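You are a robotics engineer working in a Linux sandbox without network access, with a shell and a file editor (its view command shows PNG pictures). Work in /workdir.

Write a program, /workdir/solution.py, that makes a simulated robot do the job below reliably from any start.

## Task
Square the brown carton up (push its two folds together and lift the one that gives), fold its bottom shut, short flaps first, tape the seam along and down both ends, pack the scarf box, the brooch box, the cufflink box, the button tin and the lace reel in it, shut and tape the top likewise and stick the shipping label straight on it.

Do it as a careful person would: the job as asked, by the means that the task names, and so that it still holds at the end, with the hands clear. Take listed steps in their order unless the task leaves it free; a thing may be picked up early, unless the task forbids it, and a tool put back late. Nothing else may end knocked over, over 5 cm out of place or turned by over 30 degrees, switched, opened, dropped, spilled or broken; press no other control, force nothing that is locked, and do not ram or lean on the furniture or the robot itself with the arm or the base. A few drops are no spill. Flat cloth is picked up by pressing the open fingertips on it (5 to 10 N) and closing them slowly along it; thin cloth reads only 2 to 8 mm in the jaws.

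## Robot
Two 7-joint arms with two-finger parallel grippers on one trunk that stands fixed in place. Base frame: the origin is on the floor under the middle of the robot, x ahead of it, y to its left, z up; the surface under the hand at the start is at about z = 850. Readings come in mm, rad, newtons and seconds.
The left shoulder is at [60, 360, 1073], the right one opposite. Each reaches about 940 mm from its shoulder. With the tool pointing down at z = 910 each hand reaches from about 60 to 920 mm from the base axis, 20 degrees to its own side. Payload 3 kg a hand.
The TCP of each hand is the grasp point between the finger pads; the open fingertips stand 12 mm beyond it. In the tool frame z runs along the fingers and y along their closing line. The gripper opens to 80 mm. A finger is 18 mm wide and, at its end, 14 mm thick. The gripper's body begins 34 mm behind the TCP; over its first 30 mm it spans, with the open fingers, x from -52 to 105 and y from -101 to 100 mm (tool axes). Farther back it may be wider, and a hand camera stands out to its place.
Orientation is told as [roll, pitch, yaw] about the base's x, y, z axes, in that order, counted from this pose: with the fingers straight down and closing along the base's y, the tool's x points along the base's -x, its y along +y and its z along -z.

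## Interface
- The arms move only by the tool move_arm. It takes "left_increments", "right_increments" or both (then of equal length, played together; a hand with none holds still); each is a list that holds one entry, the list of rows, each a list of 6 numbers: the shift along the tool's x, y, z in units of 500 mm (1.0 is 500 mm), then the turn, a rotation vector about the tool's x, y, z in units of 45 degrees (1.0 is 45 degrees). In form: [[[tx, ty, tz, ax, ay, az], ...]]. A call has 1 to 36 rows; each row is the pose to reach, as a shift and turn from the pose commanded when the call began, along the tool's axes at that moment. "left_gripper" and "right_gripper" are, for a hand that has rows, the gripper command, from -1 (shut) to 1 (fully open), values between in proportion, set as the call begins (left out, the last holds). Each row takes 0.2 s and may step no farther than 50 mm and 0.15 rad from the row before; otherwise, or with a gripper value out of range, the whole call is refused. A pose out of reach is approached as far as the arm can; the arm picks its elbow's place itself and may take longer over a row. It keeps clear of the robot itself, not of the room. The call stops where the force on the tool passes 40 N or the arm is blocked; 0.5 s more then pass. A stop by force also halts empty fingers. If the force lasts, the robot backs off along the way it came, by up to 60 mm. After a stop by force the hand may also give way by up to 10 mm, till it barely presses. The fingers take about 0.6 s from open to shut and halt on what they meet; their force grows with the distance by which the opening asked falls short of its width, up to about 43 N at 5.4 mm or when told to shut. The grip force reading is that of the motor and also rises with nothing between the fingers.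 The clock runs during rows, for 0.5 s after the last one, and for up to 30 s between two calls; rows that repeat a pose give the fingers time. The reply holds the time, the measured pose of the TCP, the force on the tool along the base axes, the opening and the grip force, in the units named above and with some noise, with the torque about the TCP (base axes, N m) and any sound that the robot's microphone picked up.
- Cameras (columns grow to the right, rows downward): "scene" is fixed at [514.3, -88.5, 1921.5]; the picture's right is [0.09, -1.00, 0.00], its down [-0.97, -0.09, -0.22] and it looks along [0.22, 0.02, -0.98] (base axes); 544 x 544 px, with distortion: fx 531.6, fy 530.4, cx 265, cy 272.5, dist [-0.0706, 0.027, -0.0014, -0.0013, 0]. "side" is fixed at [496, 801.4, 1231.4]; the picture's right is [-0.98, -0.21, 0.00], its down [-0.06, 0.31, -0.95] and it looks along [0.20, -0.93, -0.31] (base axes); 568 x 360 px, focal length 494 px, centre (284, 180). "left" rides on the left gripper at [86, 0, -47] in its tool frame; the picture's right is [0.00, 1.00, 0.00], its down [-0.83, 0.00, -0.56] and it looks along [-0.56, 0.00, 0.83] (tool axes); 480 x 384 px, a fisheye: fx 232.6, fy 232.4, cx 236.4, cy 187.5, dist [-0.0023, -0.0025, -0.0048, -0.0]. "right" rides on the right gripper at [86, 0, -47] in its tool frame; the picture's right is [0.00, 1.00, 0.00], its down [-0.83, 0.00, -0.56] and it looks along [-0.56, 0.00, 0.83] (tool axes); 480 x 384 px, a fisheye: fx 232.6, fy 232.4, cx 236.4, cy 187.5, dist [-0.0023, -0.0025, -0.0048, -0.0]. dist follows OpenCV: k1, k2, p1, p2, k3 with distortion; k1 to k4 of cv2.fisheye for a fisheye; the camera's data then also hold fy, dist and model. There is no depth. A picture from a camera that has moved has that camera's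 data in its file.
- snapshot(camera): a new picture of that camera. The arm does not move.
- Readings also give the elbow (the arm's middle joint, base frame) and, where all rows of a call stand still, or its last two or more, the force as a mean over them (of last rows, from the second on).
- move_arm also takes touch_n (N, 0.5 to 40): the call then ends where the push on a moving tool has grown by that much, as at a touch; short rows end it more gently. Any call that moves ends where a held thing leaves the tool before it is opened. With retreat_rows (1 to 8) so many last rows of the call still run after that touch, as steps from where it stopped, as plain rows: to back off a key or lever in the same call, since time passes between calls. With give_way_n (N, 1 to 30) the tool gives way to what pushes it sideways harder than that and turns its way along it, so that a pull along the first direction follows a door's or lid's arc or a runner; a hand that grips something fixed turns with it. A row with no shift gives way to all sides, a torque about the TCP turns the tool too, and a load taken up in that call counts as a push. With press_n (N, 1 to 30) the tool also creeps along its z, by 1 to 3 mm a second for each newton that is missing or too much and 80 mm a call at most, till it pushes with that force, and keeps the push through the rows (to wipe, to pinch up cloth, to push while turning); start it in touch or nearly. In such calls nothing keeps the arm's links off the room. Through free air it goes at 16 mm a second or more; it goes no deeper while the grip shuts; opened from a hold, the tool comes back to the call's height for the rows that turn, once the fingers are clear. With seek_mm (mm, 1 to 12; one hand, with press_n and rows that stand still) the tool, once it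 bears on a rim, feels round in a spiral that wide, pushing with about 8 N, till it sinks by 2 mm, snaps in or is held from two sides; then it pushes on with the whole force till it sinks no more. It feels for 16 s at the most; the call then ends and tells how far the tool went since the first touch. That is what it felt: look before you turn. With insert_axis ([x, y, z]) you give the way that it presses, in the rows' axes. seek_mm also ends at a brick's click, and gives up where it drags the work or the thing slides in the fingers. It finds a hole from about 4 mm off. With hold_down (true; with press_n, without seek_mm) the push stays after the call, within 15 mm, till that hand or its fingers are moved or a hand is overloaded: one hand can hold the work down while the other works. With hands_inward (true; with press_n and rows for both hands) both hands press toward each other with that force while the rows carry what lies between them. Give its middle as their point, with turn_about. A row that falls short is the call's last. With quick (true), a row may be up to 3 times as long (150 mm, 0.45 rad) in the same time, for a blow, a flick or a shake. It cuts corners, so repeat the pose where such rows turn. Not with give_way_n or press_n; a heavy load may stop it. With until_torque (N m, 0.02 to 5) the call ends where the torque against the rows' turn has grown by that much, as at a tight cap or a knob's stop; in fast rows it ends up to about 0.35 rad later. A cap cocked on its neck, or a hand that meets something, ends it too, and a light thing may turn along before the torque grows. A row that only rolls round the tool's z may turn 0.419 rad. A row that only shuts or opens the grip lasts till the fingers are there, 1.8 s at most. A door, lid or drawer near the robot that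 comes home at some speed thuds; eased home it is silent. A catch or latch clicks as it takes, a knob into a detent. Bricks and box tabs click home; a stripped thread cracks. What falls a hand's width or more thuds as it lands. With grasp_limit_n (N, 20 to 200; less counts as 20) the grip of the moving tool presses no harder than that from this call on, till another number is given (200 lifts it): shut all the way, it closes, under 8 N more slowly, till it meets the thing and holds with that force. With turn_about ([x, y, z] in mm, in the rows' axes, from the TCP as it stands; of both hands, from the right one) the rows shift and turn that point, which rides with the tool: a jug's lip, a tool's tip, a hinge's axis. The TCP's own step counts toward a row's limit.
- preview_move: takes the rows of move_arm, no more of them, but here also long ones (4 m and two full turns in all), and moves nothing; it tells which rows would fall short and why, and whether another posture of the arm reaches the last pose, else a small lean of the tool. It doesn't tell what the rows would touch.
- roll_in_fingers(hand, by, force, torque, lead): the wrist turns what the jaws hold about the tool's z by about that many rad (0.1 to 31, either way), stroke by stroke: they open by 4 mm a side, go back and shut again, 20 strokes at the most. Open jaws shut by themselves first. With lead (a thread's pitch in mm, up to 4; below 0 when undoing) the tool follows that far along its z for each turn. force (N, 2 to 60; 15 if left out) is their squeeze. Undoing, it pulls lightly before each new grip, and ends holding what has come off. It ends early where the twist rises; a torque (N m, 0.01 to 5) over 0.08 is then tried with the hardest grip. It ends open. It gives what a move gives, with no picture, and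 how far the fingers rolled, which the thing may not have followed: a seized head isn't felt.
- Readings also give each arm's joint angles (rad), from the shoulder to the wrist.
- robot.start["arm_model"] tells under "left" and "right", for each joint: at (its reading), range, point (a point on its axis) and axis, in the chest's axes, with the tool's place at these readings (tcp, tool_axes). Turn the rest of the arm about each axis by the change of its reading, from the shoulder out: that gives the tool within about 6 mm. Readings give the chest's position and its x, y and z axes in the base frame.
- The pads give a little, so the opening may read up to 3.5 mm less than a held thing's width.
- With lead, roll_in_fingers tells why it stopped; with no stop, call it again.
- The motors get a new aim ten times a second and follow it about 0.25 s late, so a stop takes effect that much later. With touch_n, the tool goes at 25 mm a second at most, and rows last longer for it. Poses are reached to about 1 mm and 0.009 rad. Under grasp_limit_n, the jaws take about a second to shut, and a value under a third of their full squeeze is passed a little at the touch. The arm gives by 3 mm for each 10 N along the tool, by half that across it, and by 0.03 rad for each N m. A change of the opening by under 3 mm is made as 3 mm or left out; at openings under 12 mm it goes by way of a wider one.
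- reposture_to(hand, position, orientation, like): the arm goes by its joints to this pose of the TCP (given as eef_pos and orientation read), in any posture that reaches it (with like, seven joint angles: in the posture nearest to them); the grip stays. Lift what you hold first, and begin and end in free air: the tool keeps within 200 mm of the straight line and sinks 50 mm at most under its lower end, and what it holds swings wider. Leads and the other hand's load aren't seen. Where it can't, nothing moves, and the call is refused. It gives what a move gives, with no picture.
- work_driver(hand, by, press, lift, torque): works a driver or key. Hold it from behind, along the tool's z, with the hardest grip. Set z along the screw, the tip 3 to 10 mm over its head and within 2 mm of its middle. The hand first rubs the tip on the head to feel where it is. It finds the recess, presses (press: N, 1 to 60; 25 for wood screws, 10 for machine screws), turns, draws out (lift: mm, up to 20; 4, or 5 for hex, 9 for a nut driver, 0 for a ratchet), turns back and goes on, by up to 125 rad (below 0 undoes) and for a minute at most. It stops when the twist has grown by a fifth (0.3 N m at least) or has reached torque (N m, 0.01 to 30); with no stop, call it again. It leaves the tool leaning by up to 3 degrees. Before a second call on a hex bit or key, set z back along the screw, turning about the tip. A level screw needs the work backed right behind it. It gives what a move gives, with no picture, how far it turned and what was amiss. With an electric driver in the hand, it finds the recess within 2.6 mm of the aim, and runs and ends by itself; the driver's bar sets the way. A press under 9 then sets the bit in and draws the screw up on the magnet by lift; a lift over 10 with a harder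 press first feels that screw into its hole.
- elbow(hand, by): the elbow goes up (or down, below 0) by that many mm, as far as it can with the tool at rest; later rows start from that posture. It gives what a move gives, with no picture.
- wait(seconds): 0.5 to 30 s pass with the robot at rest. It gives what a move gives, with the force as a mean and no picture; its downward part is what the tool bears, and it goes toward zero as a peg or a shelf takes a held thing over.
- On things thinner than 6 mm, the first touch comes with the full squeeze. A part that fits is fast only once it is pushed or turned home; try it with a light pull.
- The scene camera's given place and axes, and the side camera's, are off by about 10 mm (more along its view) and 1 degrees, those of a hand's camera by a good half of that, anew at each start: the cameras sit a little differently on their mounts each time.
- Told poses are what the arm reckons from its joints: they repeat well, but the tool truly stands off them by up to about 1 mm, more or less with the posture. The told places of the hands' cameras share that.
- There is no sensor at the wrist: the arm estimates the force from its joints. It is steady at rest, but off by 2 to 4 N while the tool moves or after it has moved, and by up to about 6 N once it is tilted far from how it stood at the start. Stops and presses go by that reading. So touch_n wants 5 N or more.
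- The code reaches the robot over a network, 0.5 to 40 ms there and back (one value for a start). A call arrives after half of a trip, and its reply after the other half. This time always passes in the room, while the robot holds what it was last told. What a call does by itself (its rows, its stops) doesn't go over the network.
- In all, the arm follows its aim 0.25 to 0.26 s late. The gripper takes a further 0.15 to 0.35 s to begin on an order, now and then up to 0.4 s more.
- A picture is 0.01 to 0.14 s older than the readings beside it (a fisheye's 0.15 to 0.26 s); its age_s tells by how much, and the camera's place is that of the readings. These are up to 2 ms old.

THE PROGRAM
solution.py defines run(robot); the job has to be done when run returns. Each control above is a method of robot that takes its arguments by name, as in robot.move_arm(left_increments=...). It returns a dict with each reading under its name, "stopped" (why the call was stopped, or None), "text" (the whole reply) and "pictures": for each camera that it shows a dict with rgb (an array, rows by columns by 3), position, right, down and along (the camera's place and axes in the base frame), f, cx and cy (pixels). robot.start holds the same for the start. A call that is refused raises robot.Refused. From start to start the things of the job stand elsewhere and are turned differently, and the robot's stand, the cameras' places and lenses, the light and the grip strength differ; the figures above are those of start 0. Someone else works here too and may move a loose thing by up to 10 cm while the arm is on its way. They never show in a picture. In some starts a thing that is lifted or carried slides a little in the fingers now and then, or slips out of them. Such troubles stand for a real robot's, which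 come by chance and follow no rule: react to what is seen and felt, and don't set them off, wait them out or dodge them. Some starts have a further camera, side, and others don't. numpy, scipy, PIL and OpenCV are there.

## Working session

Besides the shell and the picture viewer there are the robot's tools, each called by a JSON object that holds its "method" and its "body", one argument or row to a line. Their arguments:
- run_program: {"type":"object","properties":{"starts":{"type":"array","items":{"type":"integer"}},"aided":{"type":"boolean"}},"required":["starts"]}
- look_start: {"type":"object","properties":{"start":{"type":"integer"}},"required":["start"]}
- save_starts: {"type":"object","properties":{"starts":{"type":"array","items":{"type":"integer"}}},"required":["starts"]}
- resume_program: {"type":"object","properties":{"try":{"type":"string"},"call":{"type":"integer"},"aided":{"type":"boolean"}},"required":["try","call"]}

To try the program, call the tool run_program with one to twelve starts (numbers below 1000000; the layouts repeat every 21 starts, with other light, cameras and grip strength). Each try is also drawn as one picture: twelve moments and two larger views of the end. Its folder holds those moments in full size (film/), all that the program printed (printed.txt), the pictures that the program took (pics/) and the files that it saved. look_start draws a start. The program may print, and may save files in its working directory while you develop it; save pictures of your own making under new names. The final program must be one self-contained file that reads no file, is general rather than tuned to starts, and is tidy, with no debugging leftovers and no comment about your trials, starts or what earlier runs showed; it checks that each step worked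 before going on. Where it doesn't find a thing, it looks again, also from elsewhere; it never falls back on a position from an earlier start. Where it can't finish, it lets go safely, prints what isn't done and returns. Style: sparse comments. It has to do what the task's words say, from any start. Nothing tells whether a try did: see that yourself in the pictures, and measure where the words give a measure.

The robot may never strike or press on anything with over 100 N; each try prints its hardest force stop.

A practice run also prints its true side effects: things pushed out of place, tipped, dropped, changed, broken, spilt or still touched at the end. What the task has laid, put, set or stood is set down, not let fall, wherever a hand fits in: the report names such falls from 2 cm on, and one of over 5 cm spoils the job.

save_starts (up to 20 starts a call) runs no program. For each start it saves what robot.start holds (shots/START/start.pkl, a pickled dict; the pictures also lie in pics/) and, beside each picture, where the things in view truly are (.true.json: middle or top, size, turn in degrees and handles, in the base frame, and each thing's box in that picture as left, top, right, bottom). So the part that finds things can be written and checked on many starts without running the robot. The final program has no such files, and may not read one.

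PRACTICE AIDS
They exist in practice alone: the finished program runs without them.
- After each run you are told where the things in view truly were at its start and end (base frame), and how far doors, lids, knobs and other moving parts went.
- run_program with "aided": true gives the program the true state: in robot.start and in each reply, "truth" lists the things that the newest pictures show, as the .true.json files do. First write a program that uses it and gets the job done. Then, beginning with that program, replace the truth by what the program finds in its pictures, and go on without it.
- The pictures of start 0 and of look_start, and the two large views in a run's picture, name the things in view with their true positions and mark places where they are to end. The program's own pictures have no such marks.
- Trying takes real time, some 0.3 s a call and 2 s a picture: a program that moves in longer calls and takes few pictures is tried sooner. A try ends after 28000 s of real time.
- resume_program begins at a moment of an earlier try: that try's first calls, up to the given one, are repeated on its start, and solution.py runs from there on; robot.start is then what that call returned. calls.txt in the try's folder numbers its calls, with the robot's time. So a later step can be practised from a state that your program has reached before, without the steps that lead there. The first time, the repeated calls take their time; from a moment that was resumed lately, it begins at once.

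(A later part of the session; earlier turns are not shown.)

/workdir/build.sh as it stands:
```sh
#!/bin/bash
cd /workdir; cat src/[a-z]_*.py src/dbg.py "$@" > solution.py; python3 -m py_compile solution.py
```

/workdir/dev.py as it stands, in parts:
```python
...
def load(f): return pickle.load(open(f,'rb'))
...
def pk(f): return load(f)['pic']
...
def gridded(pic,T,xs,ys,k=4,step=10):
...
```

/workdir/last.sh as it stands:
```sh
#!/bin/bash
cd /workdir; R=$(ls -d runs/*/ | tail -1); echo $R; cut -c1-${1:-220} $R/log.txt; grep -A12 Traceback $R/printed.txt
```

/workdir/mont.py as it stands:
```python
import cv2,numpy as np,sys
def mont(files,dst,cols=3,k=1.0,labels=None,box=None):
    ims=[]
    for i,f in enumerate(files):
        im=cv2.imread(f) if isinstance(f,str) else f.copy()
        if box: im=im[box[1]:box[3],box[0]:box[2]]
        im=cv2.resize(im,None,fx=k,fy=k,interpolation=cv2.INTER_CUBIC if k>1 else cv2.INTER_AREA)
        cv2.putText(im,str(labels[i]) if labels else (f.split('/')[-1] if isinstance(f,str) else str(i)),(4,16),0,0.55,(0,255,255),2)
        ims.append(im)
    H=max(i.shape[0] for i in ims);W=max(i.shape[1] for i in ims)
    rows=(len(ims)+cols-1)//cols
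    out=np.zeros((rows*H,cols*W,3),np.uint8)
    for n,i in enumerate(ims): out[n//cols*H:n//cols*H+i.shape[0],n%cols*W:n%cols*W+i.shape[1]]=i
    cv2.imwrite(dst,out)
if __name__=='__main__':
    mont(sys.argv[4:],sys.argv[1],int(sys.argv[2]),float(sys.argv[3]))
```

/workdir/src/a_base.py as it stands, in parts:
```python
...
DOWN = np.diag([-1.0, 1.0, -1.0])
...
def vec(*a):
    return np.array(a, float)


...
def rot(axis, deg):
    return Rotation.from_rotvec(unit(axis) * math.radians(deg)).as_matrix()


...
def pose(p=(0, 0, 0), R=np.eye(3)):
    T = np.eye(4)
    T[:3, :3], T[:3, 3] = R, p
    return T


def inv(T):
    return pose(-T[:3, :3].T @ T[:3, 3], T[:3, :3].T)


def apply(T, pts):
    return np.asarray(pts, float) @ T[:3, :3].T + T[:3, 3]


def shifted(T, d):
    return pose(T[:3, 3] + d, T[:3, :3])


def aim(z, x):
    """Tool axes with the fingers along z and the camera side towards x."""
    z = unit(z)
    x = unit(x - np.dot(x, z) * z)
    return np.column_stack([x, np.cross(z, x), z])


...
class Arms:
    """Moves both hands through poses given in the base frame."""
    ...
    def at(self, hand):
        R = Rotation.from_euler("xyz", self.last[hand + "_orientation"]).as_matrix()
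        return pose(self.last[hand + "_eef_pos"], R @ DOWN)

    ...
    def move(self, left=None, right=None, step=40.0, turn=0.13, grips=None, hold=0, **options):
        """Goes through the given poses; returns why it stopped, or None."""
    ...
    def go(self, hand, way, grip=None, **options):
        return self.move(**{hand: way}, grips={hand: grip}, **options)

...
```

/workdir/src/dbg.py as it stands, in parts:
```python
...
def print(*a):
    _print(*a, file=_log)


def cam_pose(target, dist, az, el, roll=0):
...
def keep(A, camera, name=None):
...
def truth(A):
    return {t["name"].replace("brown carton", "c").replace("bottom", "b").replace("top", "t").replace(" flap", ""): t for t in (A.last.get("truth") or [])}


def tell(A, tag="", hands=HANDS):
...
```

View /workdir/v/a.png

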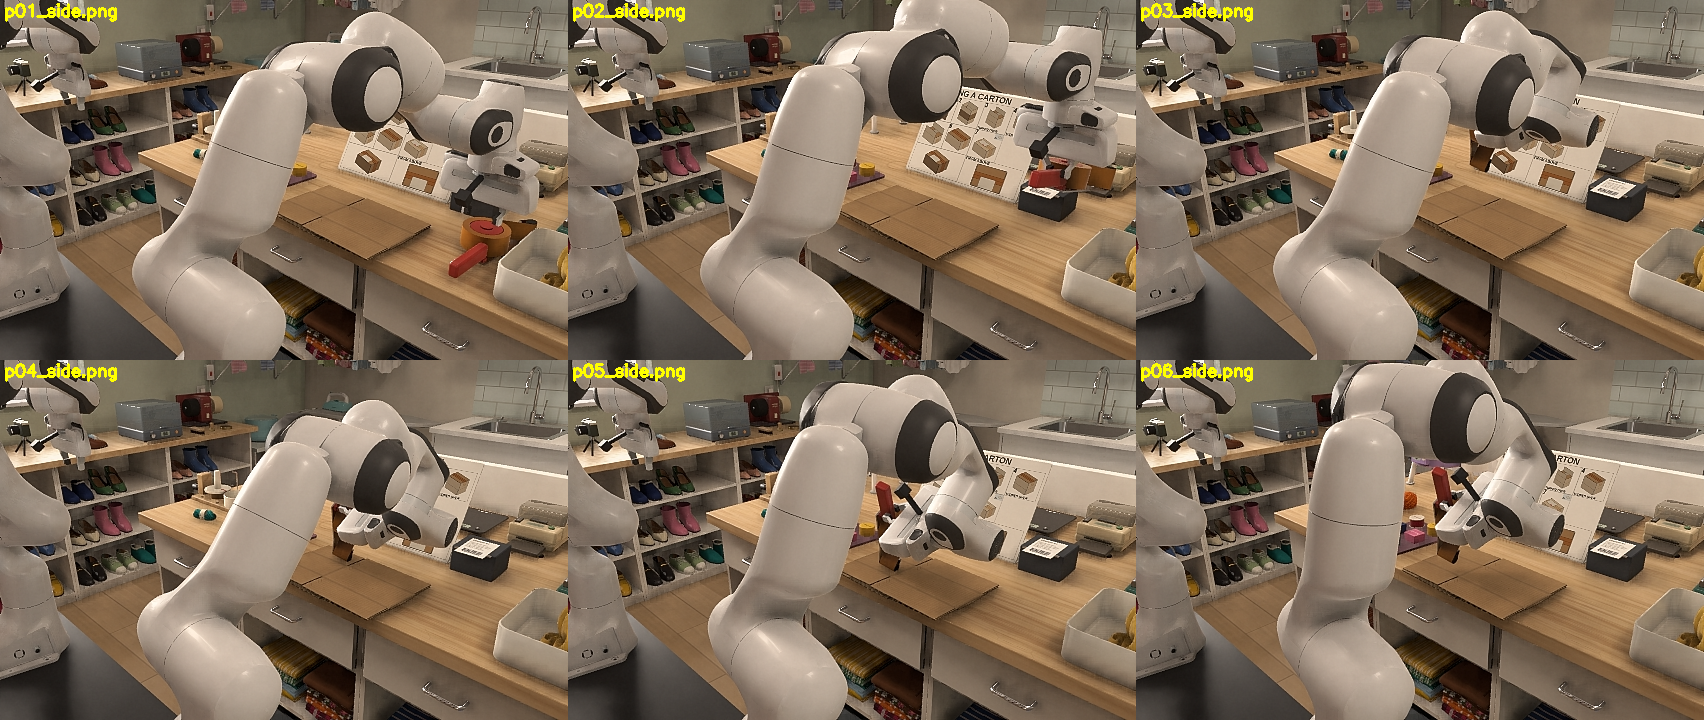

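```bash
cd /workdir; ls runs/012_start2 runs/012_start2/film; cat runs/012_start2/calls.txt | cut -c1-200 | head -8
```

```text
runs/012_start2:
calls.txt
film
film.png
log.txt
p01_side.pkl
p01_side.png
p02_side.pkl
p02_side.png
p03_side.pkl
p03_side.png
p04_side.pkl
p04_side.png
p05_side.pkl
p05_side.png
p06_side.pkl
p06_side.png
p07_scene.pkl
p07_scene.png
pics
printed.txt
solution.py

runs/012_start2/film:
00_0s.png
01_7s.png
02_7s.png
03_16s.png
04_16s.png
05_21s.png
06_21s.png
07_29s.png
08_29s.png
09_32s.png
10_32s.png
11_32s.png
1 2.7 s move_arm
2 2.7 s snapshot
3 4.7 s move_arm
4 6.6 s move_arm
5 8.5 s move_arm
6 11.4 s move_arm
7 11.5 s snapshot
8 16.4 s move_arm
```

View /workdir/runs/012_start2/film.png

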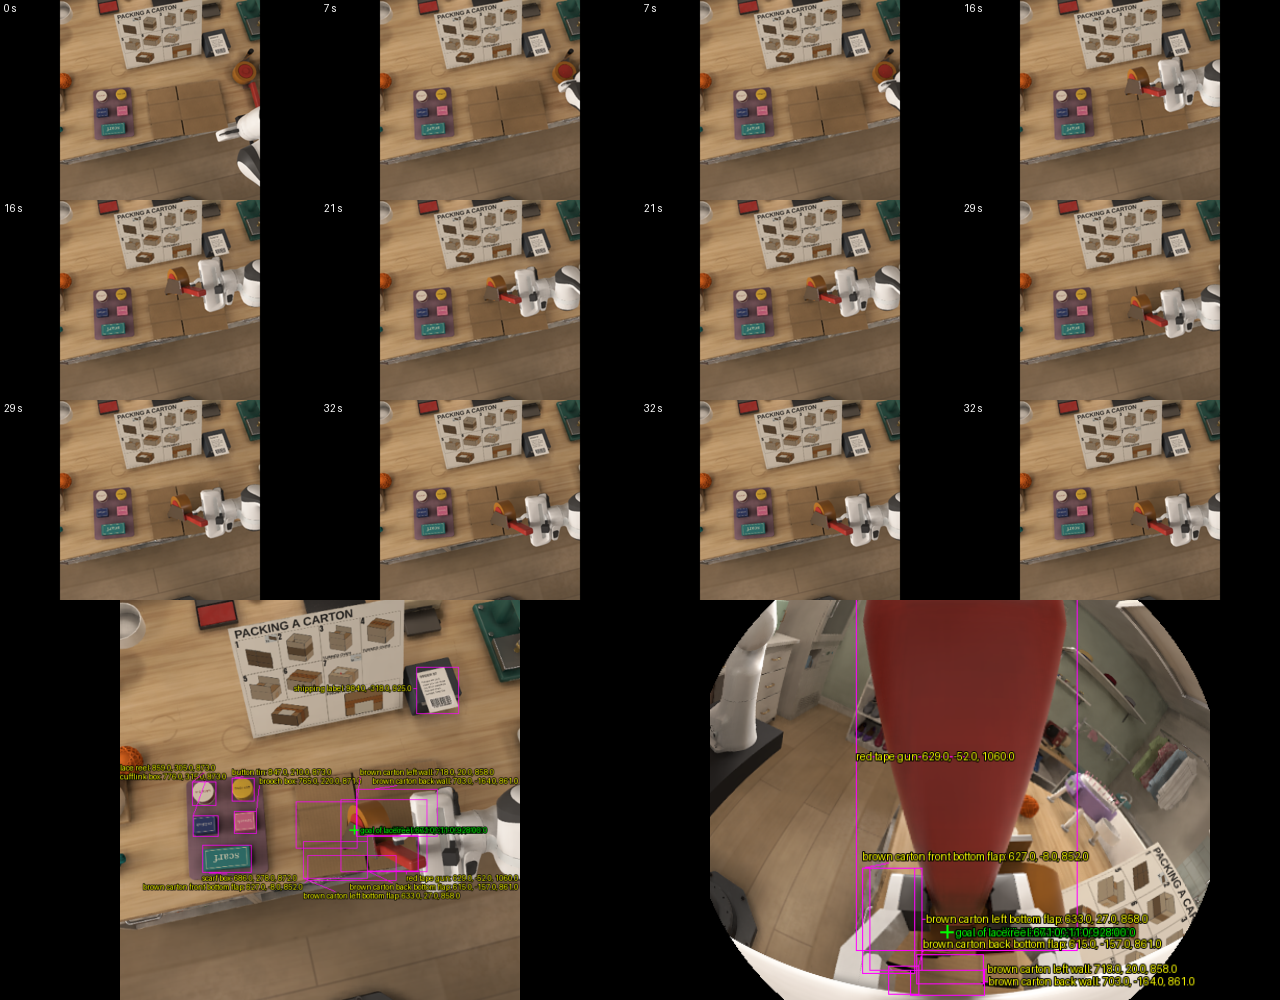

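```bash
cd /workdir; cat > /tmp/k2.py <<'EOF'
exec(open('/workdir/dev.py').read())
G=pose(vec(751,-544,0))
ims=[]
for z in (930,):
  for f in ('003_start0/p01','003_start0/p04','003_start0/p08','004_start0/p06'):
    pic=pk(f'runs/{f}_right.pkl')
    ims.append(gridded(pic,shifted(G,z*Z),(-200,180),(-160,90),k=2,step=20))
cv2.imwrite('v/a.png',np.vstack([np.hstack(ims[:2]),np.hstack(ims[2:])]))
EOF
python3 /tmp/k2.py
```

```text
(no output)
```

View /workdir/v/a.png

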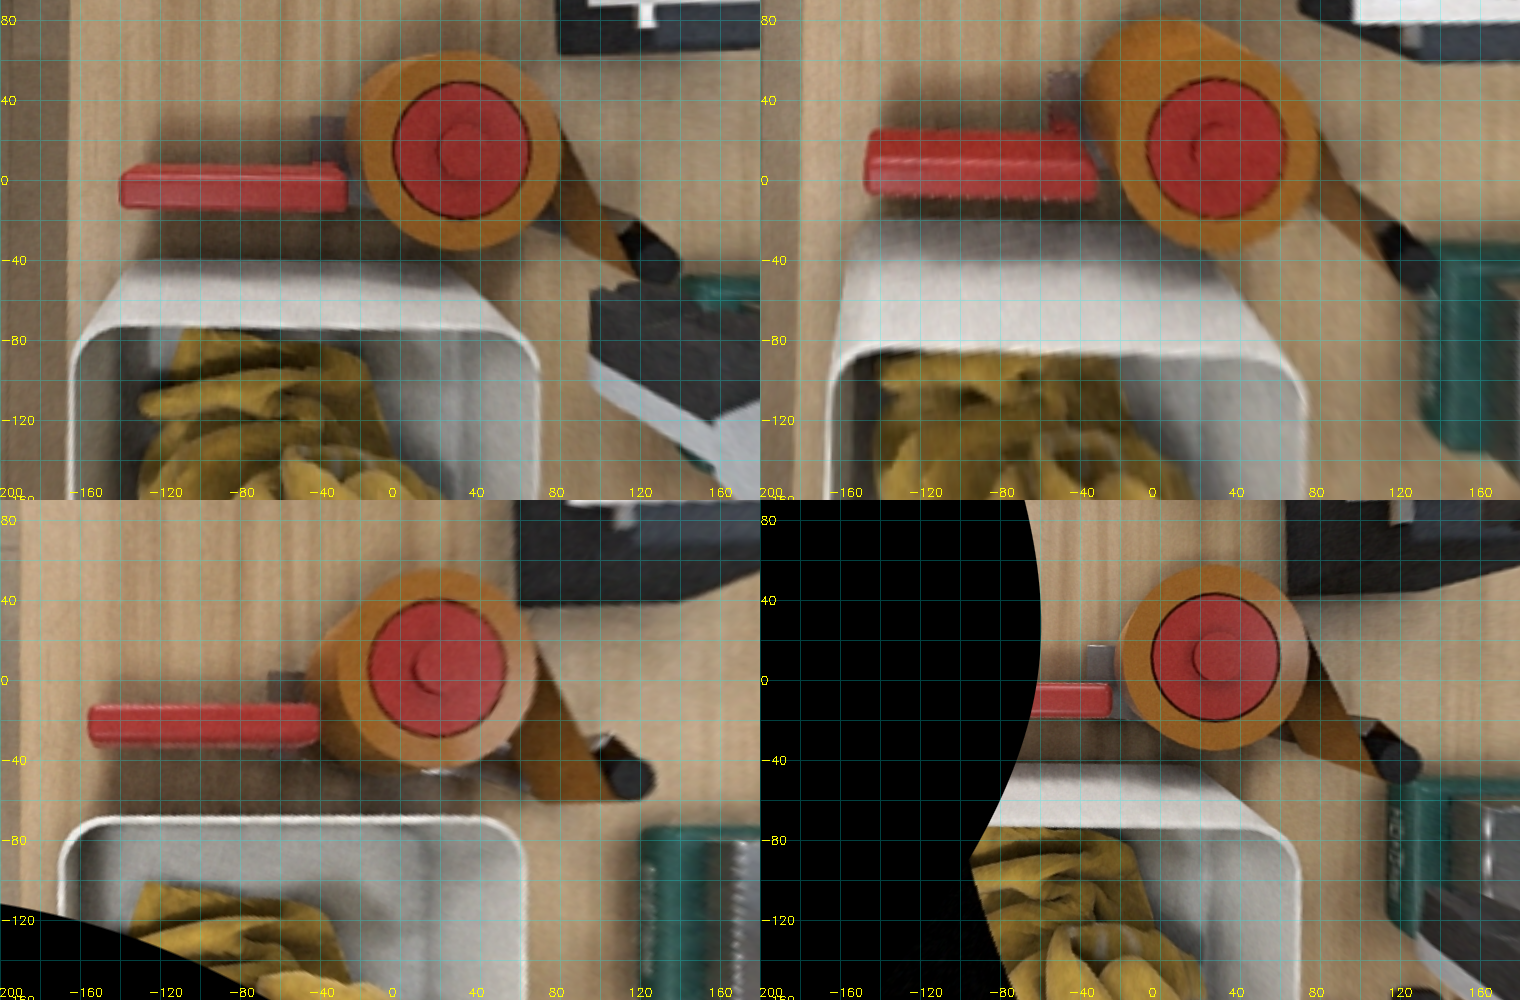

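```bash
cd /workdir; cat >> src/dbg.py <<'EOF'


def gun_truth(A):
    for t in A.last.get("truth") or []:
        if "tape" in t["name"]: print("    ", t["name"], *[t.get(k) for k in ("centre", "yaw", "tilt", "foot_top_z", "handles")])
EOF
cat > exp/e4.py <<'EOF'


def gunpose(p, al, d):
    a = math.radians(al); ex = -d*math.cos(a)-Z*math.sin(a); ey = -d*math.sin(a)+Z*math.cos(a)
    R = np.column_stack([ex, ey, np.cross(ex, ey)]); return pose(p-R@vec(142, -47, 0), R)


def run(robot):
    A = Arms(robot)
    G0 = pose(vec(788, -426, 879), rot(Z, -3))
    grip = pose(vec(-48, -16, -1), DOWN)
    def gun(tag):
        tell(A, tag, ["right"]); print("     torque", A.last["right_torque"]); gun_truth(A)
    A.move(cam_pose(vec(740, -80, 880), 270, -80, 25), shifted(G0 @ grip, 100*Z), grips={"right": 45, "left": 80})
    keep(A, "side")
    A.go("right", shifted(G0 @ grip, 22*Z), step=15, hold=2); gun("at")
    A.grip("right", 0)
    G1 = shifted(G0, vec(-20, 70, 0))
    A.go("right", shifted(G1 @ grip, 24*Z), step=10, hold=2); gun("dragged")
    A.grip("right", 45)
    A.go("right", G1 @ grip, step=4, hold=2); gun("deep")
    A.grip("right", 0); gun("gripped")
    A.go("right", shifted(G1 @ grip, 30*Z), step=5, hold=3); gun("lift")
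    A.go("right", shifted(G1 @ grip, 200*Z), step=20, hold=3); gun("lift")
    d = -X
    P = lambda x, z, al: gunpose(vec(x, -80, z), al, d) @ grip
    A.go("right", P(790, 930, 60), step=25, turn=0.1, hold=3); gun("over")
    keep(A, "left")
    A.go("right", P(790, 885, 60), step=15, hold=3); gun("over")
    A.go("right", P(790, 855, 60), step=3, touch_n=6); gun("touch")
    keep(A, "left")
    z = apply(A.at("right") @ inv(grip), vec(142, -47, 0))[2]; print("roller z", z)
    for x in (770, 740, 700):
        A.go("right", P(x, z - 4, 60), step=5, hold=3); gun("drag")
    keep(A, "left")
    A.go("right", P(660, z + 40, 60), step=5, hold=3); gun("up")
    keep(A, "left"); keep(A, "scene")
EOF
./build.sh exp/e4.py
```

```text
(no output)
```

{"method": "run_program", "body": {
  "starts": [2],
  "aided": true
}}

```text
start 2: the program ran to its end; ended at 42 s after 22 calls; force stops 0; side effects: pc gun is still touched; picture: runs/013_start2/film.png
truly, at the start (base frame, mm): brown carton middle [715.0, -15.0, 852.0], turned -95.0 degrees; scarf box middle [686.0, 278.0, 872.0], turned 83.0 degrees; brown carton inside top [671.0, -11.0, 928.0], turned -95.0 degrees; brooch box middle [765.0, 220.0, 871.0], turned 83.0 degrees; cufflink box middle [776.0, 315.0, 873.0], turned 83.0 degrees; button tin middle [847.0, 210.0, 873.0], turned 83.0 degrees; lace reel middle [859.0, 305.0, 873.0], turned 83.0 degrees; shipping label middle [984.0, -318.0, 925.0], turned -89.0 degrees; brown carton back bottom flap middle [615.0, -157.0, 861.0], turned to 0.0 degrees (shut 90.0, open 0.0); brown carton right bottom flap middle [616.0, -192.0, 854.0], turned to -0.0 degrees (shut 90.0, open 0.0); brown carton back wall middle [703.0, -164.0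, 861.0], turned to 178.0 degrees (shut 90.0, open 0.0); brown carton right wall middle [701.0, -199.0, 854.0], turned to 2.0 degrees (shut 90.0, open 0.0); brown carton front bottom flap middle [627.0, -8.0, 852.0], turned to 0.0 degrees (shut 90.0, open 0.0); brown carton left bottom flap middle [633.0, 27.0, 858.0], turned to 0.0 degrees (shut 90.0, open 0.0); brown carton back top flap middle [792.0, -171.0, 861.0], turned to 0.0 degrees (shut 90.0, open 0.0); brown carton left wall middle [718.0, 20.0, 858.0], turned to 2.0 degrees (shut 90.0, open 0.0)
truly, at the end (base frame, mm): brown carton middle [715.0, -15.0, 852.0], turned -95.0 degrees; scarf box middle [686.0, 278.0, 872.0], turned 83.0 degrees; brown carton inside top [671.0, -11.0, 928.0], turned -95.0 degrees; cufflink box middle [776.0, 315.0, 873.0], turned 83.0 degrees; button tin middle [847.0, 210.0, 873.0], turned 83.0 degrees; lace reel middle [859.0, 305.0, 873.0], turned 83.0 degrees; shipping label middle [984.0, -318.0, 925.0], turned -89.0 degrees; red tape gun middle [630.0, -79.0, 1062.0], turned 1.0 degrees; brown carton left wall middle [718.0, 20.0, 858.0], turned to 2.0 degrees (shut 90.0, open 0.0); brown carton left bottom flap middle [633.0, 27.0, 858.0], turned to 0.0 degrees (shut 90.0, open 0.0); brown carton left top flap middle [803.0, 14.0, 858.0], turned to 0.0 degrees (shut 90.0, open 0.0); brown carton front bottom flap middle [627.0, -8.0, 852.0], turned to 0.0 degrees (shut 90.0, open 0.0); brown carton front top flap middle [804.0, -22.0, 852.0], turned to 0.0 degrees (shut 90.0, open 0.0); brown carton back bottom flap middle [615.0, -157.0, 861.0], turned to 0.0 degrees (shut 90.0, open 0.0); order board middle [770.0, 267.0, 854.0], turned 83.0 degrees; brown carton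 right bottom flap middle [616.0, -192.0, 854.0], turned to -0.0 degrees (shut 90.0, open 0.0)
truly, parts that move: brown carton back bottom flap turns from 90 (shut) to 0 (open) degrees: 0 at the start, 0 to 0 on the way, 0 at the end; brown carton right bottom flap turns from 90 (shut) to 0 (open) degrees: -0 at the start, -0 to -0 on the way, -0 at the end; brown carton back wall turns from 90 (shut) to 0 (open) degrees: 178 at the start, 178 to 178 on the way, 178 at the end; brown carton right wall turns from 90 (shut) to 0 (open) degrees: 2 at the start, 2 to 2 on the way, 2 at the end; brown carton front bottom flap turns from 90 (shut) to 0 (open) degrees: 0 at the start, 0 to 0 on the way, 0 at the end; brown carton left bottom flap turns from 90 (shut) to 0 (open) degrees: 0 at the start, 0 to 0 on the way, 0 at the end; brown carton back top flap turns from 90 (shut) to 0 (open) degrees: 0 at the start, 0 to 0.5 on the way, 0.5 at the end; brown carton left wall turns from 90 (shut) to 0 (open) degrees: 2 at the start, 2 to 2 on the way, 2 at the end
```

```bash
cd /workdir; ./last.sh 130; R=$(ls -d runs/*/ | tail -1); python3 mont.py v/a.png 2 1.5 $R/p0[2-5]*.png
```

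```text
runs/013_start2/
[at] t=6.5 | r [ 739 -440  900] e0.2/0.00 F[-1.2 -0.8 -1.3] w45.0
     torque [0.07, -0.12, 0.13]
     red tape gun [788.0, -426.0, 879.0] -3.0 0 [850.0, 908.0] [[693.0, -437.0, 879.0]]
[dragged] t=11.4 | r [ 719 -370  902] e0.6/0.01 F[-1.  -1.2 -1.7] w21.9
     torque [0.02, 0.15, -0.08]
     red tape gun [767.0, -356.0, 880.0] -3.0 1 [849.0, 911.0] [[673.0, -368.0, 881.0]]
[deep] t=16.0 | r [ 719 -370  878] e0.6/0.00 F[ 0.7 -0.1  1. ] w44.8
     torque [0.04, -0.01, 0.1]
     red tape gun [767.0, -355.0, 879.0] -3.0 0 [850.0, 908.0] [[672.0, -367.0, 879.0]]
[gripped] t=17.7 | r [ 719 -370  878] e0.6/0.00 F[0.  0.7 0.7] w22.0
     torque [-0.2, -0.09, 0.32]
     red tape gun [767.0, -355.0, 879.0] -3.0 0 [850.0, 908.0] [[672.0, -367.0, 879.0]]
[lift] t=20.0 | r [ 719 -370  907] e0.9/0.01 F[-0.9  0.  -5.5] w22.0
     torque [-0.06, 0.22, 0.11]
     red tape gun [766.0, -355.0, 908.0] -3.0 1 [877.0, 938.0] [[672.0, -367.0, 909.0]]
[lift] t=22.9 | r [ 719 -370 1077] e0.8/0.01 F[ 0.2  1.  -5. ] w22.0
     torque [-0.19, 0.34, 0.04]
     red tape gun [766.0, -355.0, 1077.0] -3.0 1 [1047.0, 1108.0] [[672.0, -367.0, 1078.0]]
[over] t=27.9 | r [ 722  -79 1109] e1.0/0.00 F[-2.9  5.3 -7. ] w22.0
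     torque [0.42, 0.03, -0.08]
     red tape gun [761.0, -79.0, 1078.0] 1.0 90 [914.0, 1242.0] [[699.0, -80.0, 1150.0]]
[over] t=29.6 | r [ 722  -79 1065] e0.5/0.00 F[-2.2  6.1 -5.4] w22.0
     torque [0.13, 0.2, -0.04]
     red tape gun [760.0, -79.0, 1034.0] 1.0 90 [869.0, 1198.0] [[698.0, -80.0, 1106.0]]
[touch] t=31.4 STOP=row 7 (right hand): the force on the tool changed by as muc | r [ 722  -79 1053] e0.0/0.00 F[-2.   6.3 -5.4] w
     torque [0.33, 0.06, -0.01]
     red tape gun [761.0, -79.0, 1022.0] 1.0 90 [858.0, 1186.0] [[699.0, -80.0, 1094.0]]
roller z 873.3604578911702
[drag] t=33.6 | r [ 702  -78 1052] e2.8/0.02 F[-0.5  7.   0.2] w21.9
     torque [0.34, -0.33, 0.03]
     red tape gun [740.0, -79.0, 1022.0] 1.0 90 [858.0, 1185.0] [[677.0, -80.0, 1093.0]]
[drag] t=35.9 | r [ 672  -79 1052] e3.0/0.01 F[-0.5  6.4  1.1] w21.9
     torque [0.36, -0.58, 0.04]
     red tape gun [711.0, -80.0, 1022.0] 1.0 90 [858.0, 1186.0] [[648.0, -80.0, 1093.0]]
[drag] t=38.6 | r [ 631  -78 1052] e3.3/0.01 F[-0.8  5.2  0.4] w21.9
     torque [0.29, -0.47, 0.07]
     red tape gun [670.0, -79.0, 1022.0] 1.0 90 [858.0, 1186.0] [[607.0, -79.0, 1093.0]]
[up] t=42.1 | r [ 592  -79 1094] e0.6/0.01 F[-2.1  5.6 -7.7] w22.0
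     torque [0.46, 0.16, -0.1]
     red tape gun [630.0, -79.0, 1062.0] 1.0 90 [898.0, 1227.0] [[569.0, -80.0, 1135.0]]
```

View /workdir/v/a.png

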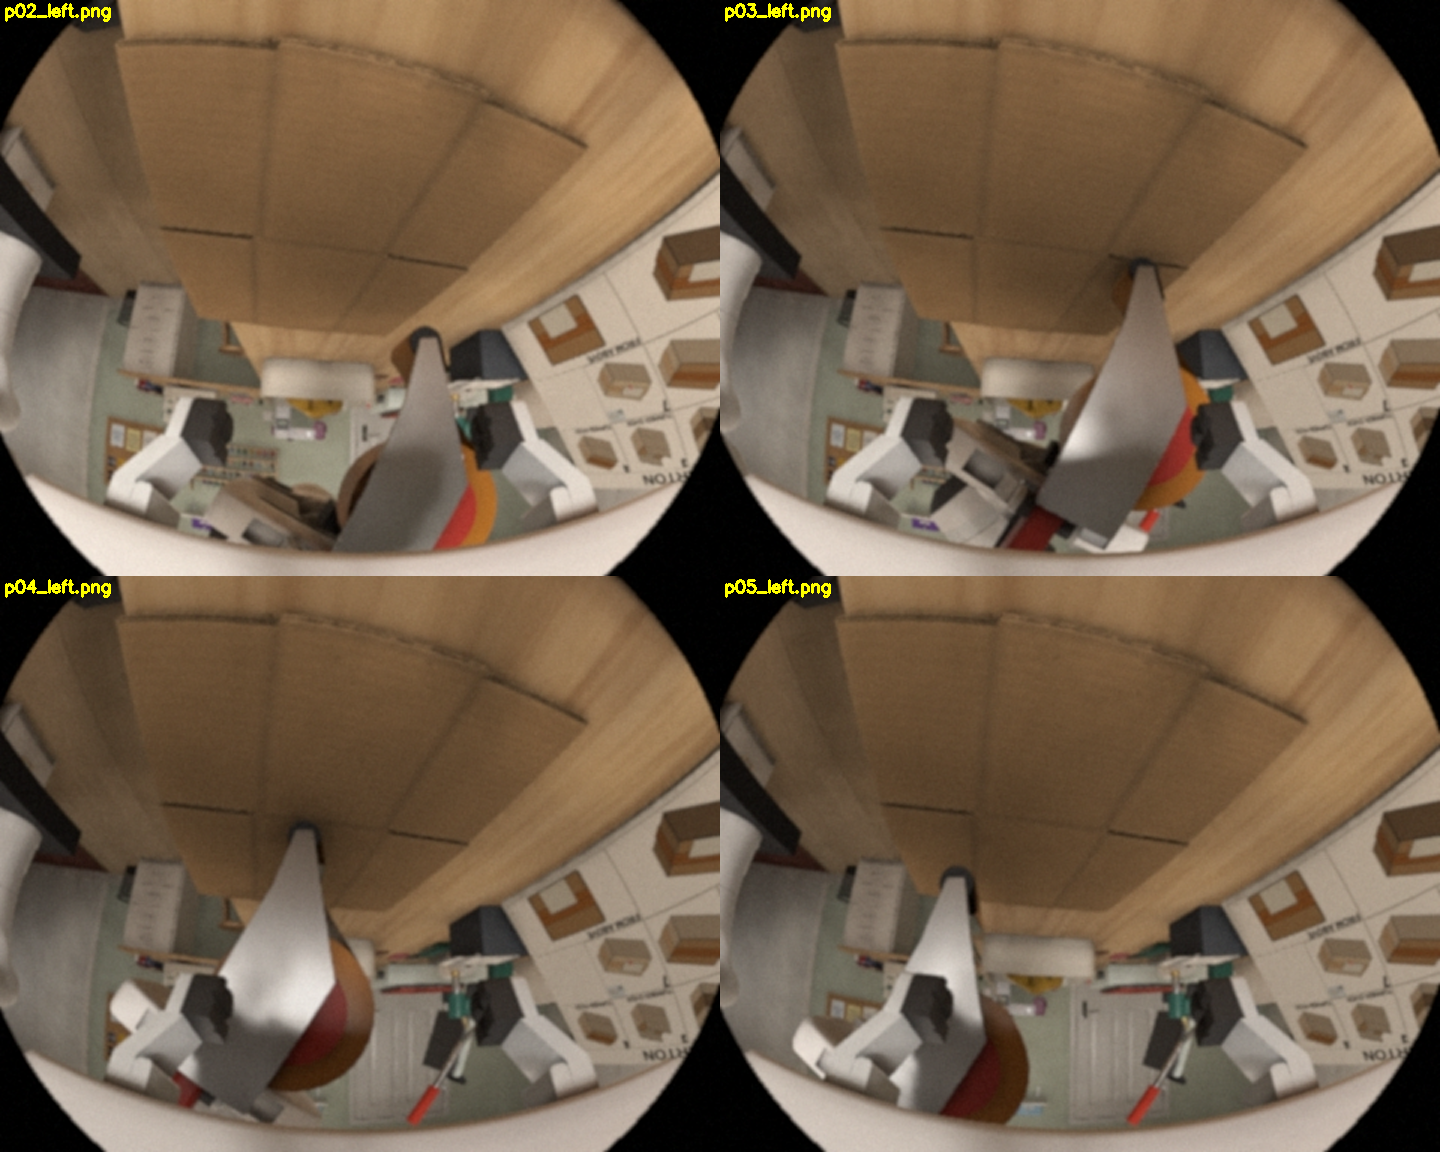

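```bash
cd /workdir
python3 - <<'EOF'
exec(open('/workdir/dev.py').read())
d=load('/workdir/runs/011_start2/p01_scene.pkl')
for t in d['truth']:
    if 'carton' in t['name']: print({k:v for k,v in t.items() if k not in('box','moves','shut_open')})
EOF
```

```text
{'name': 'brown carton', 'centre': [717.0, -3.0, 852.0], 'size': [220.0, 101.0, 4.0], 'yaw': -95.0, 'tilt': 0, 'foot_top_z': [850.0, 855.0]}
{'name': 'brown carton inside', 'top': [673.0, 0.0, 929.0], 'size': [208.0, 138.0], 'yaw': -95.0}
{'name': 'brown carton right wall', 'centre': [708.0, -102.0, 928.0], 'axis': [-1.0, 0.09, 0.0], 'pivot': [707.0, -113.0, 853.0], 'now': 100.1}
{'name': 'brown carton left wall', 'centre': [728.0, 121.0, 929.0], 'axis': [-1.0, 0.09, 0.0], 'pivot': [729.0, 132.0, 1003.0], 'now': 100.1}
{'name': 'brown carton right top flap', 'centre': [793.0, -110.0, 928.0], 'handles': [[823.0, -112.0, 928.0]], 'axis': [0.02, 0.17, 0.99], 'pivot': [755.0, -106.0, 928.0], 'now': -0.0}
{'name': 'brown carton left top flap', 'centre': [813.0, 113.0, 929.0], 'handles': [[843.0, 110.0, 929.0]], 'axis': [-0.02, -0.17, -0.99], 'pivot': [775.0, 116.0, 929.0], 'now': 0.0}
{'name': 'brown carton left bottom flap', 'centre': [644.0, 128.0, 929.0], 'handles': [[615.0, 135.0, 952.0]], 'axis': [0.02, 0.17, 0.99], 'pivot': [682.0, 125.0, 929.0], 'now': 0.0}
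{'name': 'brown carton right bottom flap', 'centre': [624.0, -94.0, 928.0], 'handles': [[594.0, -96.0, 904.0]], 'axis': [-0.02, -0.17, -0.99], 'pivot': [662.0, -98.0, 928.0], 'now': -0.0}
{'name': 'brown carton back wall', 'centre': [720.0, 22.0, 1004.0], 'axis': [-1.0, 0.09, 0.0], 'pivot': [710.0, -88.0, 1001.0], 'now': 79.9}
```

```bash
cd /workdir; cat >> src/dbg.py <<'EOF'


def true_front(A):
    """Front wall frame (u, v, w) and shear angle."""
    T = truth(A)
    W = [v["now"] if "back" not in k else 180 - v["now"] for k, v in T.items() if k.endswith("wall") and "now" in v]
    a = W[0] if W else 90.0
    e = vec(math.cos(math.radians(a)), 0, math.sin(math.radians(a))); n = vec(e[2], 0, -e[0]); h = vec(0, 0, 1.75)
    M, P = [], []
    def add(k, f, m):
        if k in T and f in T[k]: M.append(m); P.append(T[k][f])
    add("c", "centre", vec(0, 0, 0)); add("c inside", "top", vec(0, -44, 76.75))
    add("c right wall", "pivot", 110*X + h); add("c back wall", "pivot", 110*X + h + 150*e); add("c left wall", "pivot", -110*X + h + 150*e)
    for s, k in ((1, "t"), (-1, "b")):
        add("c front " + k, "pivot", s*50.7*Y); add("c back " + k, "pivot", s*50.7*Y + 2*h + 150*e)
        add("c right " + k, "pivot", s*46.6*Y + 110*X + h + 75*e + 1.75*n); add("c left " + k, "pivot", s*46.6*Y - 110*X + h + 75*e - 1.75*n)
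    if len(M) < 3: return None, a
    M, P = np.array(M), np.array(P, float)
    R = Rotation.align_vectors(P - P.mean(0), M - M.mean(0))[0].as_matrix()
    return pose(P.mean(0) - R @ M.mean(0), R), a


def true_box(A):
    F, a = true_front(A)
    if F is None: return None
    return pose(apply(F, vec(75*math.cos(math.radians(a)), 0, 1.75 + 75*math.sin(math.radians(a)))), F[:3, :3] @ np.column_stack([X, -Z, Y]))


def tt(A, tag=""):
    T = truth(A); B = true_box(A)
    s = f"      {tag} wall={true_front(A)[1]:.0f}"
    for e in "bt":
        s += f" {e}[" + " ".join(f"{n[0].upper()}{T[f'c {n} {e}']['now']:.0f}" if f"c {n} {e}" in T else "-" for n in ("left", "right", "front", "back")) + "]"
    if B is not None: s += f" at {B[:3,3]} yaw {math.degrees(math.atan2(B[1,0],B[0,0])):.1f} v{(B[:3,2]*100).round().astype(int)}"
    print(s)


def see(A, cam="scene"):
    keep(A, cam); A.last = A.robot.wait(seconds=0.5); tt(A, "see")
EOF
cat > exp/e5.py <<'EOF'


def run(robot):
    A = Arms(robot)
    see(A)
    F0 = true_front(A)[0]
    yaw = math.degrees(math.atan2(F0[1, 0], F0[0, 0]))
    F0 = pose(vec(*F0[:2, 3], 850), rot(Z, yaw))
    F = pose(vec(735, -25, 850), rot(Z, -90))
    # drag with the right hand, open fingers along u
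    H = pose(vec(100, 0, 10 + 12), aim(-Z, -Y))
    A.move(cam_pose(vec(740, -80, 880), 350, -80, 35), shifted(F0 @ H, 30*Z), grips={"right": 80, "left": 0})
    A.go("right", shifted(F0 @ H, -10*Z), step=4, touch_n=6); tell(A, "touch", ["right"])
    dz = A.at("right")[2, 3] - (F0 @ H)[2, 3] - 3
    A.go("right", shifted(F0 @ H, dz*Z), hold=1); tell(A, "press", ["right"])
    A.go("right", shifted(F @ H, dz*Z), step=8, turn=0.03, hold=1); tell(A, "drag", ["right"]); tt(A)
    A.go("right", shifted(F @ H, 60*Z), grip=None); tt(A)
    o, u = F[:3, 3], F[:3, 0]
    def tip(p, out, tilt, cam):
        z = -Z * math.cos(math.radians(tilt)) - out * math.sin(math.radians(tilt))
        R = aim(z, out * cam)
        return pose(p - R @ vec(-9 * cam, 0, 12), R)
    L = lambda s, h, t=0: tip(o + s * u + h * Z, -u, t, 1)
    Rr = lambda s, h, t=0: tip(o + s * u + h * Z, u, t, -1)
    lt, lz, rt, rz = 7, 3.3, 20, 8.2
    A.move(L(-120, 60, lt), Rr(270, 60, rt), grips={"right": 0, "left": 0}); tell(A, "over")
    A.move(L(-118, lz, lt), Rr(268, rz, rt), step=8, hold=2)
    A.move(L(-106, lz, lt), Rr(248, rz, rt), step=2, hold=2)
    tell(A, "in"); tt(A)
    arc = lambda a, r, off=0: vec(110, 3.5) + r * vec(math.cos(math.radians(a)), math.sin(math.radians(a))) + off * vec(math.sin(math.radians(a)), -math.cos(math.radians(a)))
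    p0 = arc(2, 150)
    for a in (10, 20):
        p = arc(a, 150) - p0
        A.go("right", Rr(248 + p[0] + a * 0.2, rz + p[1], rt), step=3, hold=2); tell(A, a); tt(A)
    for a in (30, 45, 60, 75, 90, 100):
        A.move(L(-110 - max(0, 36 - 59 / math.tan(math.radians(a))), 4 + 8*(a > 70), lt), Rr(*arc(a, 146), min(40, a)), step=6, turn=0.06, hold=2)
        tell(A, a); tt(A)
    A.go("left", [L(-220, 60, lt), L(-280, 120, lt)]); tell(A, "left off"); tt(A)
    for a in (110, 120, 130, 140, 130, 120, 110, 100, 90):
        A.go("right", Rr(*arc(a, 146), 40), step=6, hold=2); tell(A, a, ["right"]); tt(A)
    A.go("right", Rr(*arc(85, 190), 40), step=6, hold=2); tell(A, "off", ["right"]); tt(A)
    A.last = robot.wait(seconds=5); see(A)
EOF
./build.sh exp/e5.py
```

```text
(no output)
```

{"method": "run_program", "body": {
  "starts": [2],
  "aided": true
}}

```text
start 2: the program ran to its end; ended at 66 s after 32 calls; force stops 3, the hardest at 50 N; side effects: none; picture: runs/014_start2/film.png
truly, at the start (base frame, mm): brown carton middle [715.0, -15.0, 852.0], turned -95.0 degrees; scarf box middle [686.0, 278.0, 872.0], turned 83.0 degrees; brown carton inside top [671.0, -11.0, 928.0], turned -95.0 degrees; brooch box middle [765.0, 220.0, 871.0], turned 83.0 degrees; cufflink box middle [776.0, 315.0, 873.0], turned 83.0 degrees; button tin middle [847.0, 210.0, 873.0], turned 83.0 degrees; lace reel middle [859.0, 305.0, 873.0], turned 83.0 degrees; shipping label middle [984.0, -318.0, 925.0], turned -89.0 degrees; brown carton back bottom flap middle [615.0, -157.0, 861.0], turned to 0.0 degrees (shut 90.0, open 0.0); brown carton right bottom flap middle [616.0, -192.0, 854.0], turned to -0.0 degrees (shut 90.0, open 0.0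); brown carton back wall middle [703.0, -164.0, 861.0], turned to 178.0 degrees (shut 90.0, open 0.0); brown carton right wall middle [701.0, -199.0, 854.0], turned to 2.0 degrees (shut 90.0, open 0.0); brown carton front bottom flap middle [627.0, -8.0, 852.0], turned to 0.0 degrees (shut 90.0, open 0.0); brown carton left bottom flap middle [633.0, 27.0, 858.0], turned to 0.0 degrees (shut 90.0, open 0.0); brown carton back top flap middle [792.0, -171.0, 861.0], turned to 0.0 degrees (shut 90.0, open 0.0); brown carton left wall middle [718.0, 20.0, 858.0], turned to 2.0 degrees (shut 90.0, open 0.0)
truly, at the end (base frame, mm): brown carton middle [727.0, 61.0, 853.0], turned -93.0 degrees; scarf box middle [686.0, 278.0, 872.0], turned 83.0 degrees; brown carton inside top [683.0, 62.0, 930.0], turned -93.0 degrees; brooch box middle [765.0, 220.0, 871.0], turned 83.0 degrees; cufflink box middle [776.0, 316.0, 873.0], turned 83.0 degrees; button tin middle [847.0, 210.0, 873.0], turned 83.0 degrees; lace reel middle [859.0, 306.0, 873.0], turned 83.0 degrees; shipping label middle [984.0, -318.0, 925.0], turned -89.0 degrees; order board middle [770.0, 268.0, 854.0], turned 83.0 degrees; brown carton back wall middle [722.0, -50.0, 958.0], turned to 137.1 degrees (shut 90.0, open 0.0); brown carton right wall middle [719.0, -106.0, 903.0], turned to 42.9 degrees (shut 90.0, open 0.0); brown carton back top flap middle [811.0, -54.0, 958.0], turned to 0.0 degrees (shut 90.0, open 0.0); brown carton left wall middle [730.0, 117.0, 908.0], turned to 42.9 degrees (shut 90.0, open 0.0); brown carton right top flap middle [804.0, -110.0, 903.0], turned to -0.0 degrees (shut 90.0, open 0.0); brown carton back bottom flap middle [633.0, -46.0, 958.0], turned to 0.0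 degrees (shut 90.0, open 0.0); brown carton left bottom flap middle [645.0, 121.0, 908.0], turned to 0.0 degrees (shut 90.0, open 0.0)
truly, parts that move: brown carton back bottom flap turns from 90 (shut) to 0 (open) degrees: 0 at the start, 0 to 0 on the way, 0 at the end; brown carton right bottom flap turns from 90 (shut) to 0 (open) degrees: -0 at the start, -0 to -0 on the way, -0 at the end; brown carton back wall turns from 90 (shut) to 0 (open) degrees: 178 at the start, 83.7 to 178 on the way, 137.1 at the end; brown carton right wall turns from 90 (shut) to 0 (open) degrees: 2 at the start, 2 to 96.3 on the way, 42.9 at the end; brown carton front bottom flap turns from 90 (shut) to 0 (open) degrees: 0 at the start, 0 to 0 on the way, 0 at the end; brown carton left bottom flap turns from 90 (shut) to 0 (open) degrees: 0 at the start, 0 to 0 on the way, 0 at the end; brown carton back top flap turns from 90 (shut) to 0 (open) degrees: 0 at the start, 0 to 0 on the way, 0 at the end; brown carton left wall turns from 90 (shut) to 0 (open) degrees: 2 at the start, 2 to 96.3 on the way, 42.9 at the end
```

```bash
cd /workdir; ./last.sh 170
```

```text
runs/014_start2/
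      see wall=2 b[L0 R-0 F0 B0] t[- - - B0] at [709.3 -89.3 856.3] yaw -94.4 v[100  -8   0]
[touch] t=8.1 STOP=row 9 (right hand): the force on the tool changed by as muc | r [ 707 -114  875] e0.0/0.00 F[-0.9 -0.5  0. ] w80.0
[press] t=9.0 | r [ 707 -114  875] e2.9/0.00 F[-1.3  1.   4.2] w80.0
[drag] t=10.5 | r [ 735 -125  875] e2.9/0.01 F[-3.6  1.1  5.1] w80.0
       wall=2 b[- R-0 F0 B0] t[- - F0 B0] at [733.3 -99.3 856.3] yaw -90.5 v[100  -1   1]
       wall=2 b[- R-0 F0 B0] t[- - F0 B0] at [733.3 -99.5 856.3] yaw -90.5 v[100  -1   1]
[over] t=14.7 | l [736 106 920] e0.9/0.01 F[ 0.9 -0.3 -0.1] w0.0 | r [ 735 -308  918] e0.8/0.01 F[-1.7  1.4 -1.5] w0.0
[in] t=20.1 | l [737  99 864] e7.9/0.01 F[ 0.6 10.3  1.7] w0.0 | r [ 735 -293  866] e7.5/0.01 F[ -1.9 -11.8  -0.4] w0.0
       wall=2 b[L0 R-0 - -] t[L0 - F0 B0] at [733.1 -96.  856.2] yaw -90.1 v[100   0   0]
[10] t=22.4 | l [737  98 864] e6.7/0.01 F[0.5 9.  1.5] w0.0 | r [ 735 -292  887] e6.6/0.01 F[-1.4 -8.5 -2.7] w0.0
       wall=9 b[L0 R-0 - -] t[L0 - F0 B0] at [732.5 -96.1 866.2] yaw -90.1 v[100   0   0]
[20] t=25.1 | l [737  98 864] e6.7/0.01 F[0.5 8.7 1.3] w0.0 | r [ 736 -287  912] e6.5/0.01 F[-0.3 -9.2 -0.7] w0.0
       wall=16 b[L0 R-0 - -] t[L0 - F0 B0] at [732.7 -93.5 878.8] yaw -90.1 v[100   0   0]
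[30] t=26.8 | l [736  99 863] e3.9/0.01 F[ 0.5  3.4 -0.7] w0.0 | r [ 735 -279  932] e3.6/0.01 F[-2.1 -2.8 -2.3] w0.0
       wall=25 b[L0 R-0 - -] t[L0 - F0 B0] at [731.7 -88.9 890.2] yaw -90.1 v[100   0   1]
[45] t=28.9 | l [736  98 863] e3.4/0.01 F[ 0.7  2.5 -1.2] w0.0 | r [ 735 -256  960] e3.0/0.01 F[-2.  -2.9 -2.3] w0.0
       wall=44 b[L0 R-0 - -] t[L0 - F0 B0] at [732.  -77.4 905.4] yaw -90.0 v[100   0   0]
[60] t=31.3 | l [736 100 864] e3.1/0.01 F[-0.1  2.  -0.6] w0.0 | r [ 735 -226  984] e3.7/0.01 F[-1.3 -3.2  1.5] w0.0
       wall=58 b[L0 R-0 - -] t[L0 - F0 B0] at [732.1 -61.9 917.1] yaw -89.9 v[100   0   0]
[75] t=33.6 | l [736 118 874] e2.6/0.01 F[1.2 1.7 1.8] w0.0 | r [ 736 -192  999] e4.3/0.01 F[-1.9 -2.9 -0.1] w0.0
       wall=69 b[L0 R-0 - B0] t[L0 - - B0] at [732.9 -40.9 923.8] yaw -89.7 v[100   0   0]
[90] t=35.9 | l [736 135 876] e5.3/0.02 F[-0.9  6.1  6. ] w0.0 | r [ 736 -155 1008] e7.7/0.01 F[-2.7 -6.2  6.7] w0.0
       wall=84 b[L0 R-0 - -] t[L0 - - B0] at [732.8 -22.5 928.1] yaw -89.7 v[100   0   0]
[100] t=37.8 | l [737 148 875] e6.5/0.02 F[-1.4 10.   4.8] w0.0 | r [ 736 -129 1009] e9.9/0.01 F[-4.1 -4.4 12.4] w0.0
       wall=94 b[L0 R-0 - -] t[L0 - - B0] at [733.2  -9.8 928.1] yaw -89.7 v[100   1   0]
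[left off] t=40.1 | l [735 265 981] e0.2/0.00 F[ 0.6 -0.5  0.7] w0.0 | r [ 735 -125 1000] e1.3/0.01 F[-1.8  1.3 -1.3] w0.0
       wall=67 b[- R-0 - B0] t[L0 - - B0] at [727.7  27.8 923. ] yaw -91.6 v[100  -3   1]
[110] t=42.0 | r [ 736 -103 1006] e12.8/0.02 F[-6.4 -5.3 18.5] w0.0
       wall=75 b[L0 R-0 - -] t[L0 - - B0] at [728.5  39.  926.6] yaw -91.7 v[100  -3   0]
[120] t=43.6 STOP=row 6 (right hand): the force on the tool passed its limit  | r [ 738  -82 1012] e0.0/0.00 F[-0.1  1.8  2.1] w0.0 // stops so far: 1, the hardest at 44 
       wall=83 b[L0 R-0 - -] t[L0 - - B0] at [728.7  49.1 928.6] yaw -91.6 v[100  -3   0]
[130] t=45.4 STOP=row 7 (right hand): the force on the tool passed its limit  | r [ 741  -72 1013] e0.0/0.00 F[0.5 2.6 3.8] w0.0 // stops so far: 2, the hardest at 50 N
       wall=86 b[L0 R-0 - -] t[L0 - - B0] at [728.4  54.1 929. ] yaw -91.9 v[100  -3   1]
[140] t=47.1 STOP=row 7 (right hand): the force on the tool passed its limit  | r [ 742  -59 1009] e0.0/0.00 F[-2.2  1.4  0. ] w0.0 // stops so far: 3, the hardest at 50 
       wall=94 b[L0 R-0 - -] t[L0 - - B0] at [728.8  63.3 929.2] yaw -91.8 v[100  -3   1]
[130] t=49.5 | r [735 -57 969] e1.1/0.01 F[-1.8  1.1 -1.6] w0.0 // stops so far: 3, the hardest at 50 N
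       wall=96 b[L0 R-0 - -] t[L0 - - B0] at [725.7  68.5 929.3] yaw -93.5 v[100  -6   1]
[120] t=51.4 | r [735 -77 984] e0.6/0.01 F[-1.6  2.2 -1.2] w0.0 // stops so far: 3, the hardest at 50 N
       wall=81 b[L0 R-0 - -] t[L0 - - B0] at [725.6  54.9 936.7] yaw -93.3 v[100  -6   1]
[110] t=53.3 | r [ 735 -100  994] e0.9/0.01 F[-3.1  2.5 -3.2] w0.0 // stops so far: 3, the hardest at 50 N
       wall=63 b[L0 R-0 - -] t[L0 - - B0] at [725.2  38.7 941.5] yaw -92.9 v[100  -5   1]
[100] t=55.2 | r [ 735 -125 1001] e1.1/0.01 F[-1.5  4.2 -3.3] w0.0 // stops so far: 3, the hardest at 50 N
       wall=60 b[L0 R-0 - -] t[L0 - - B0] at [724.8  30.1 931.4] yaw -92.8 v[100  -5   1]
[90] t=57.1 | r [ 735 -150 1003] e0.6/0.01 F[-1.7  3.  -2.2] w0.0 // stops so far: 3, the hardest at 50 N
       wall=43 b[L0 R-0 - B0] t[- - - B0] at [724.6   5.6 905.4] yaw -92.6 v[100  -5   0]
[off] t=59.6 | r [ 734 -166 1047] e0.9/0.01 F[-1.3  4.2 -2.8] w0.0 // stops so far: 3, the hardest at 50 N
       wall=43 b[L0 R-0 - B0] t[- - - B0] at [724.6   5.6 905.4] yaw -92.6 v[100  -5   0]
      see wall=43 b[L0 - - B0] t[- R-0 - B0] at [724.6   5.6 905.4] yaw -92.6 v[100  -5   0]
```

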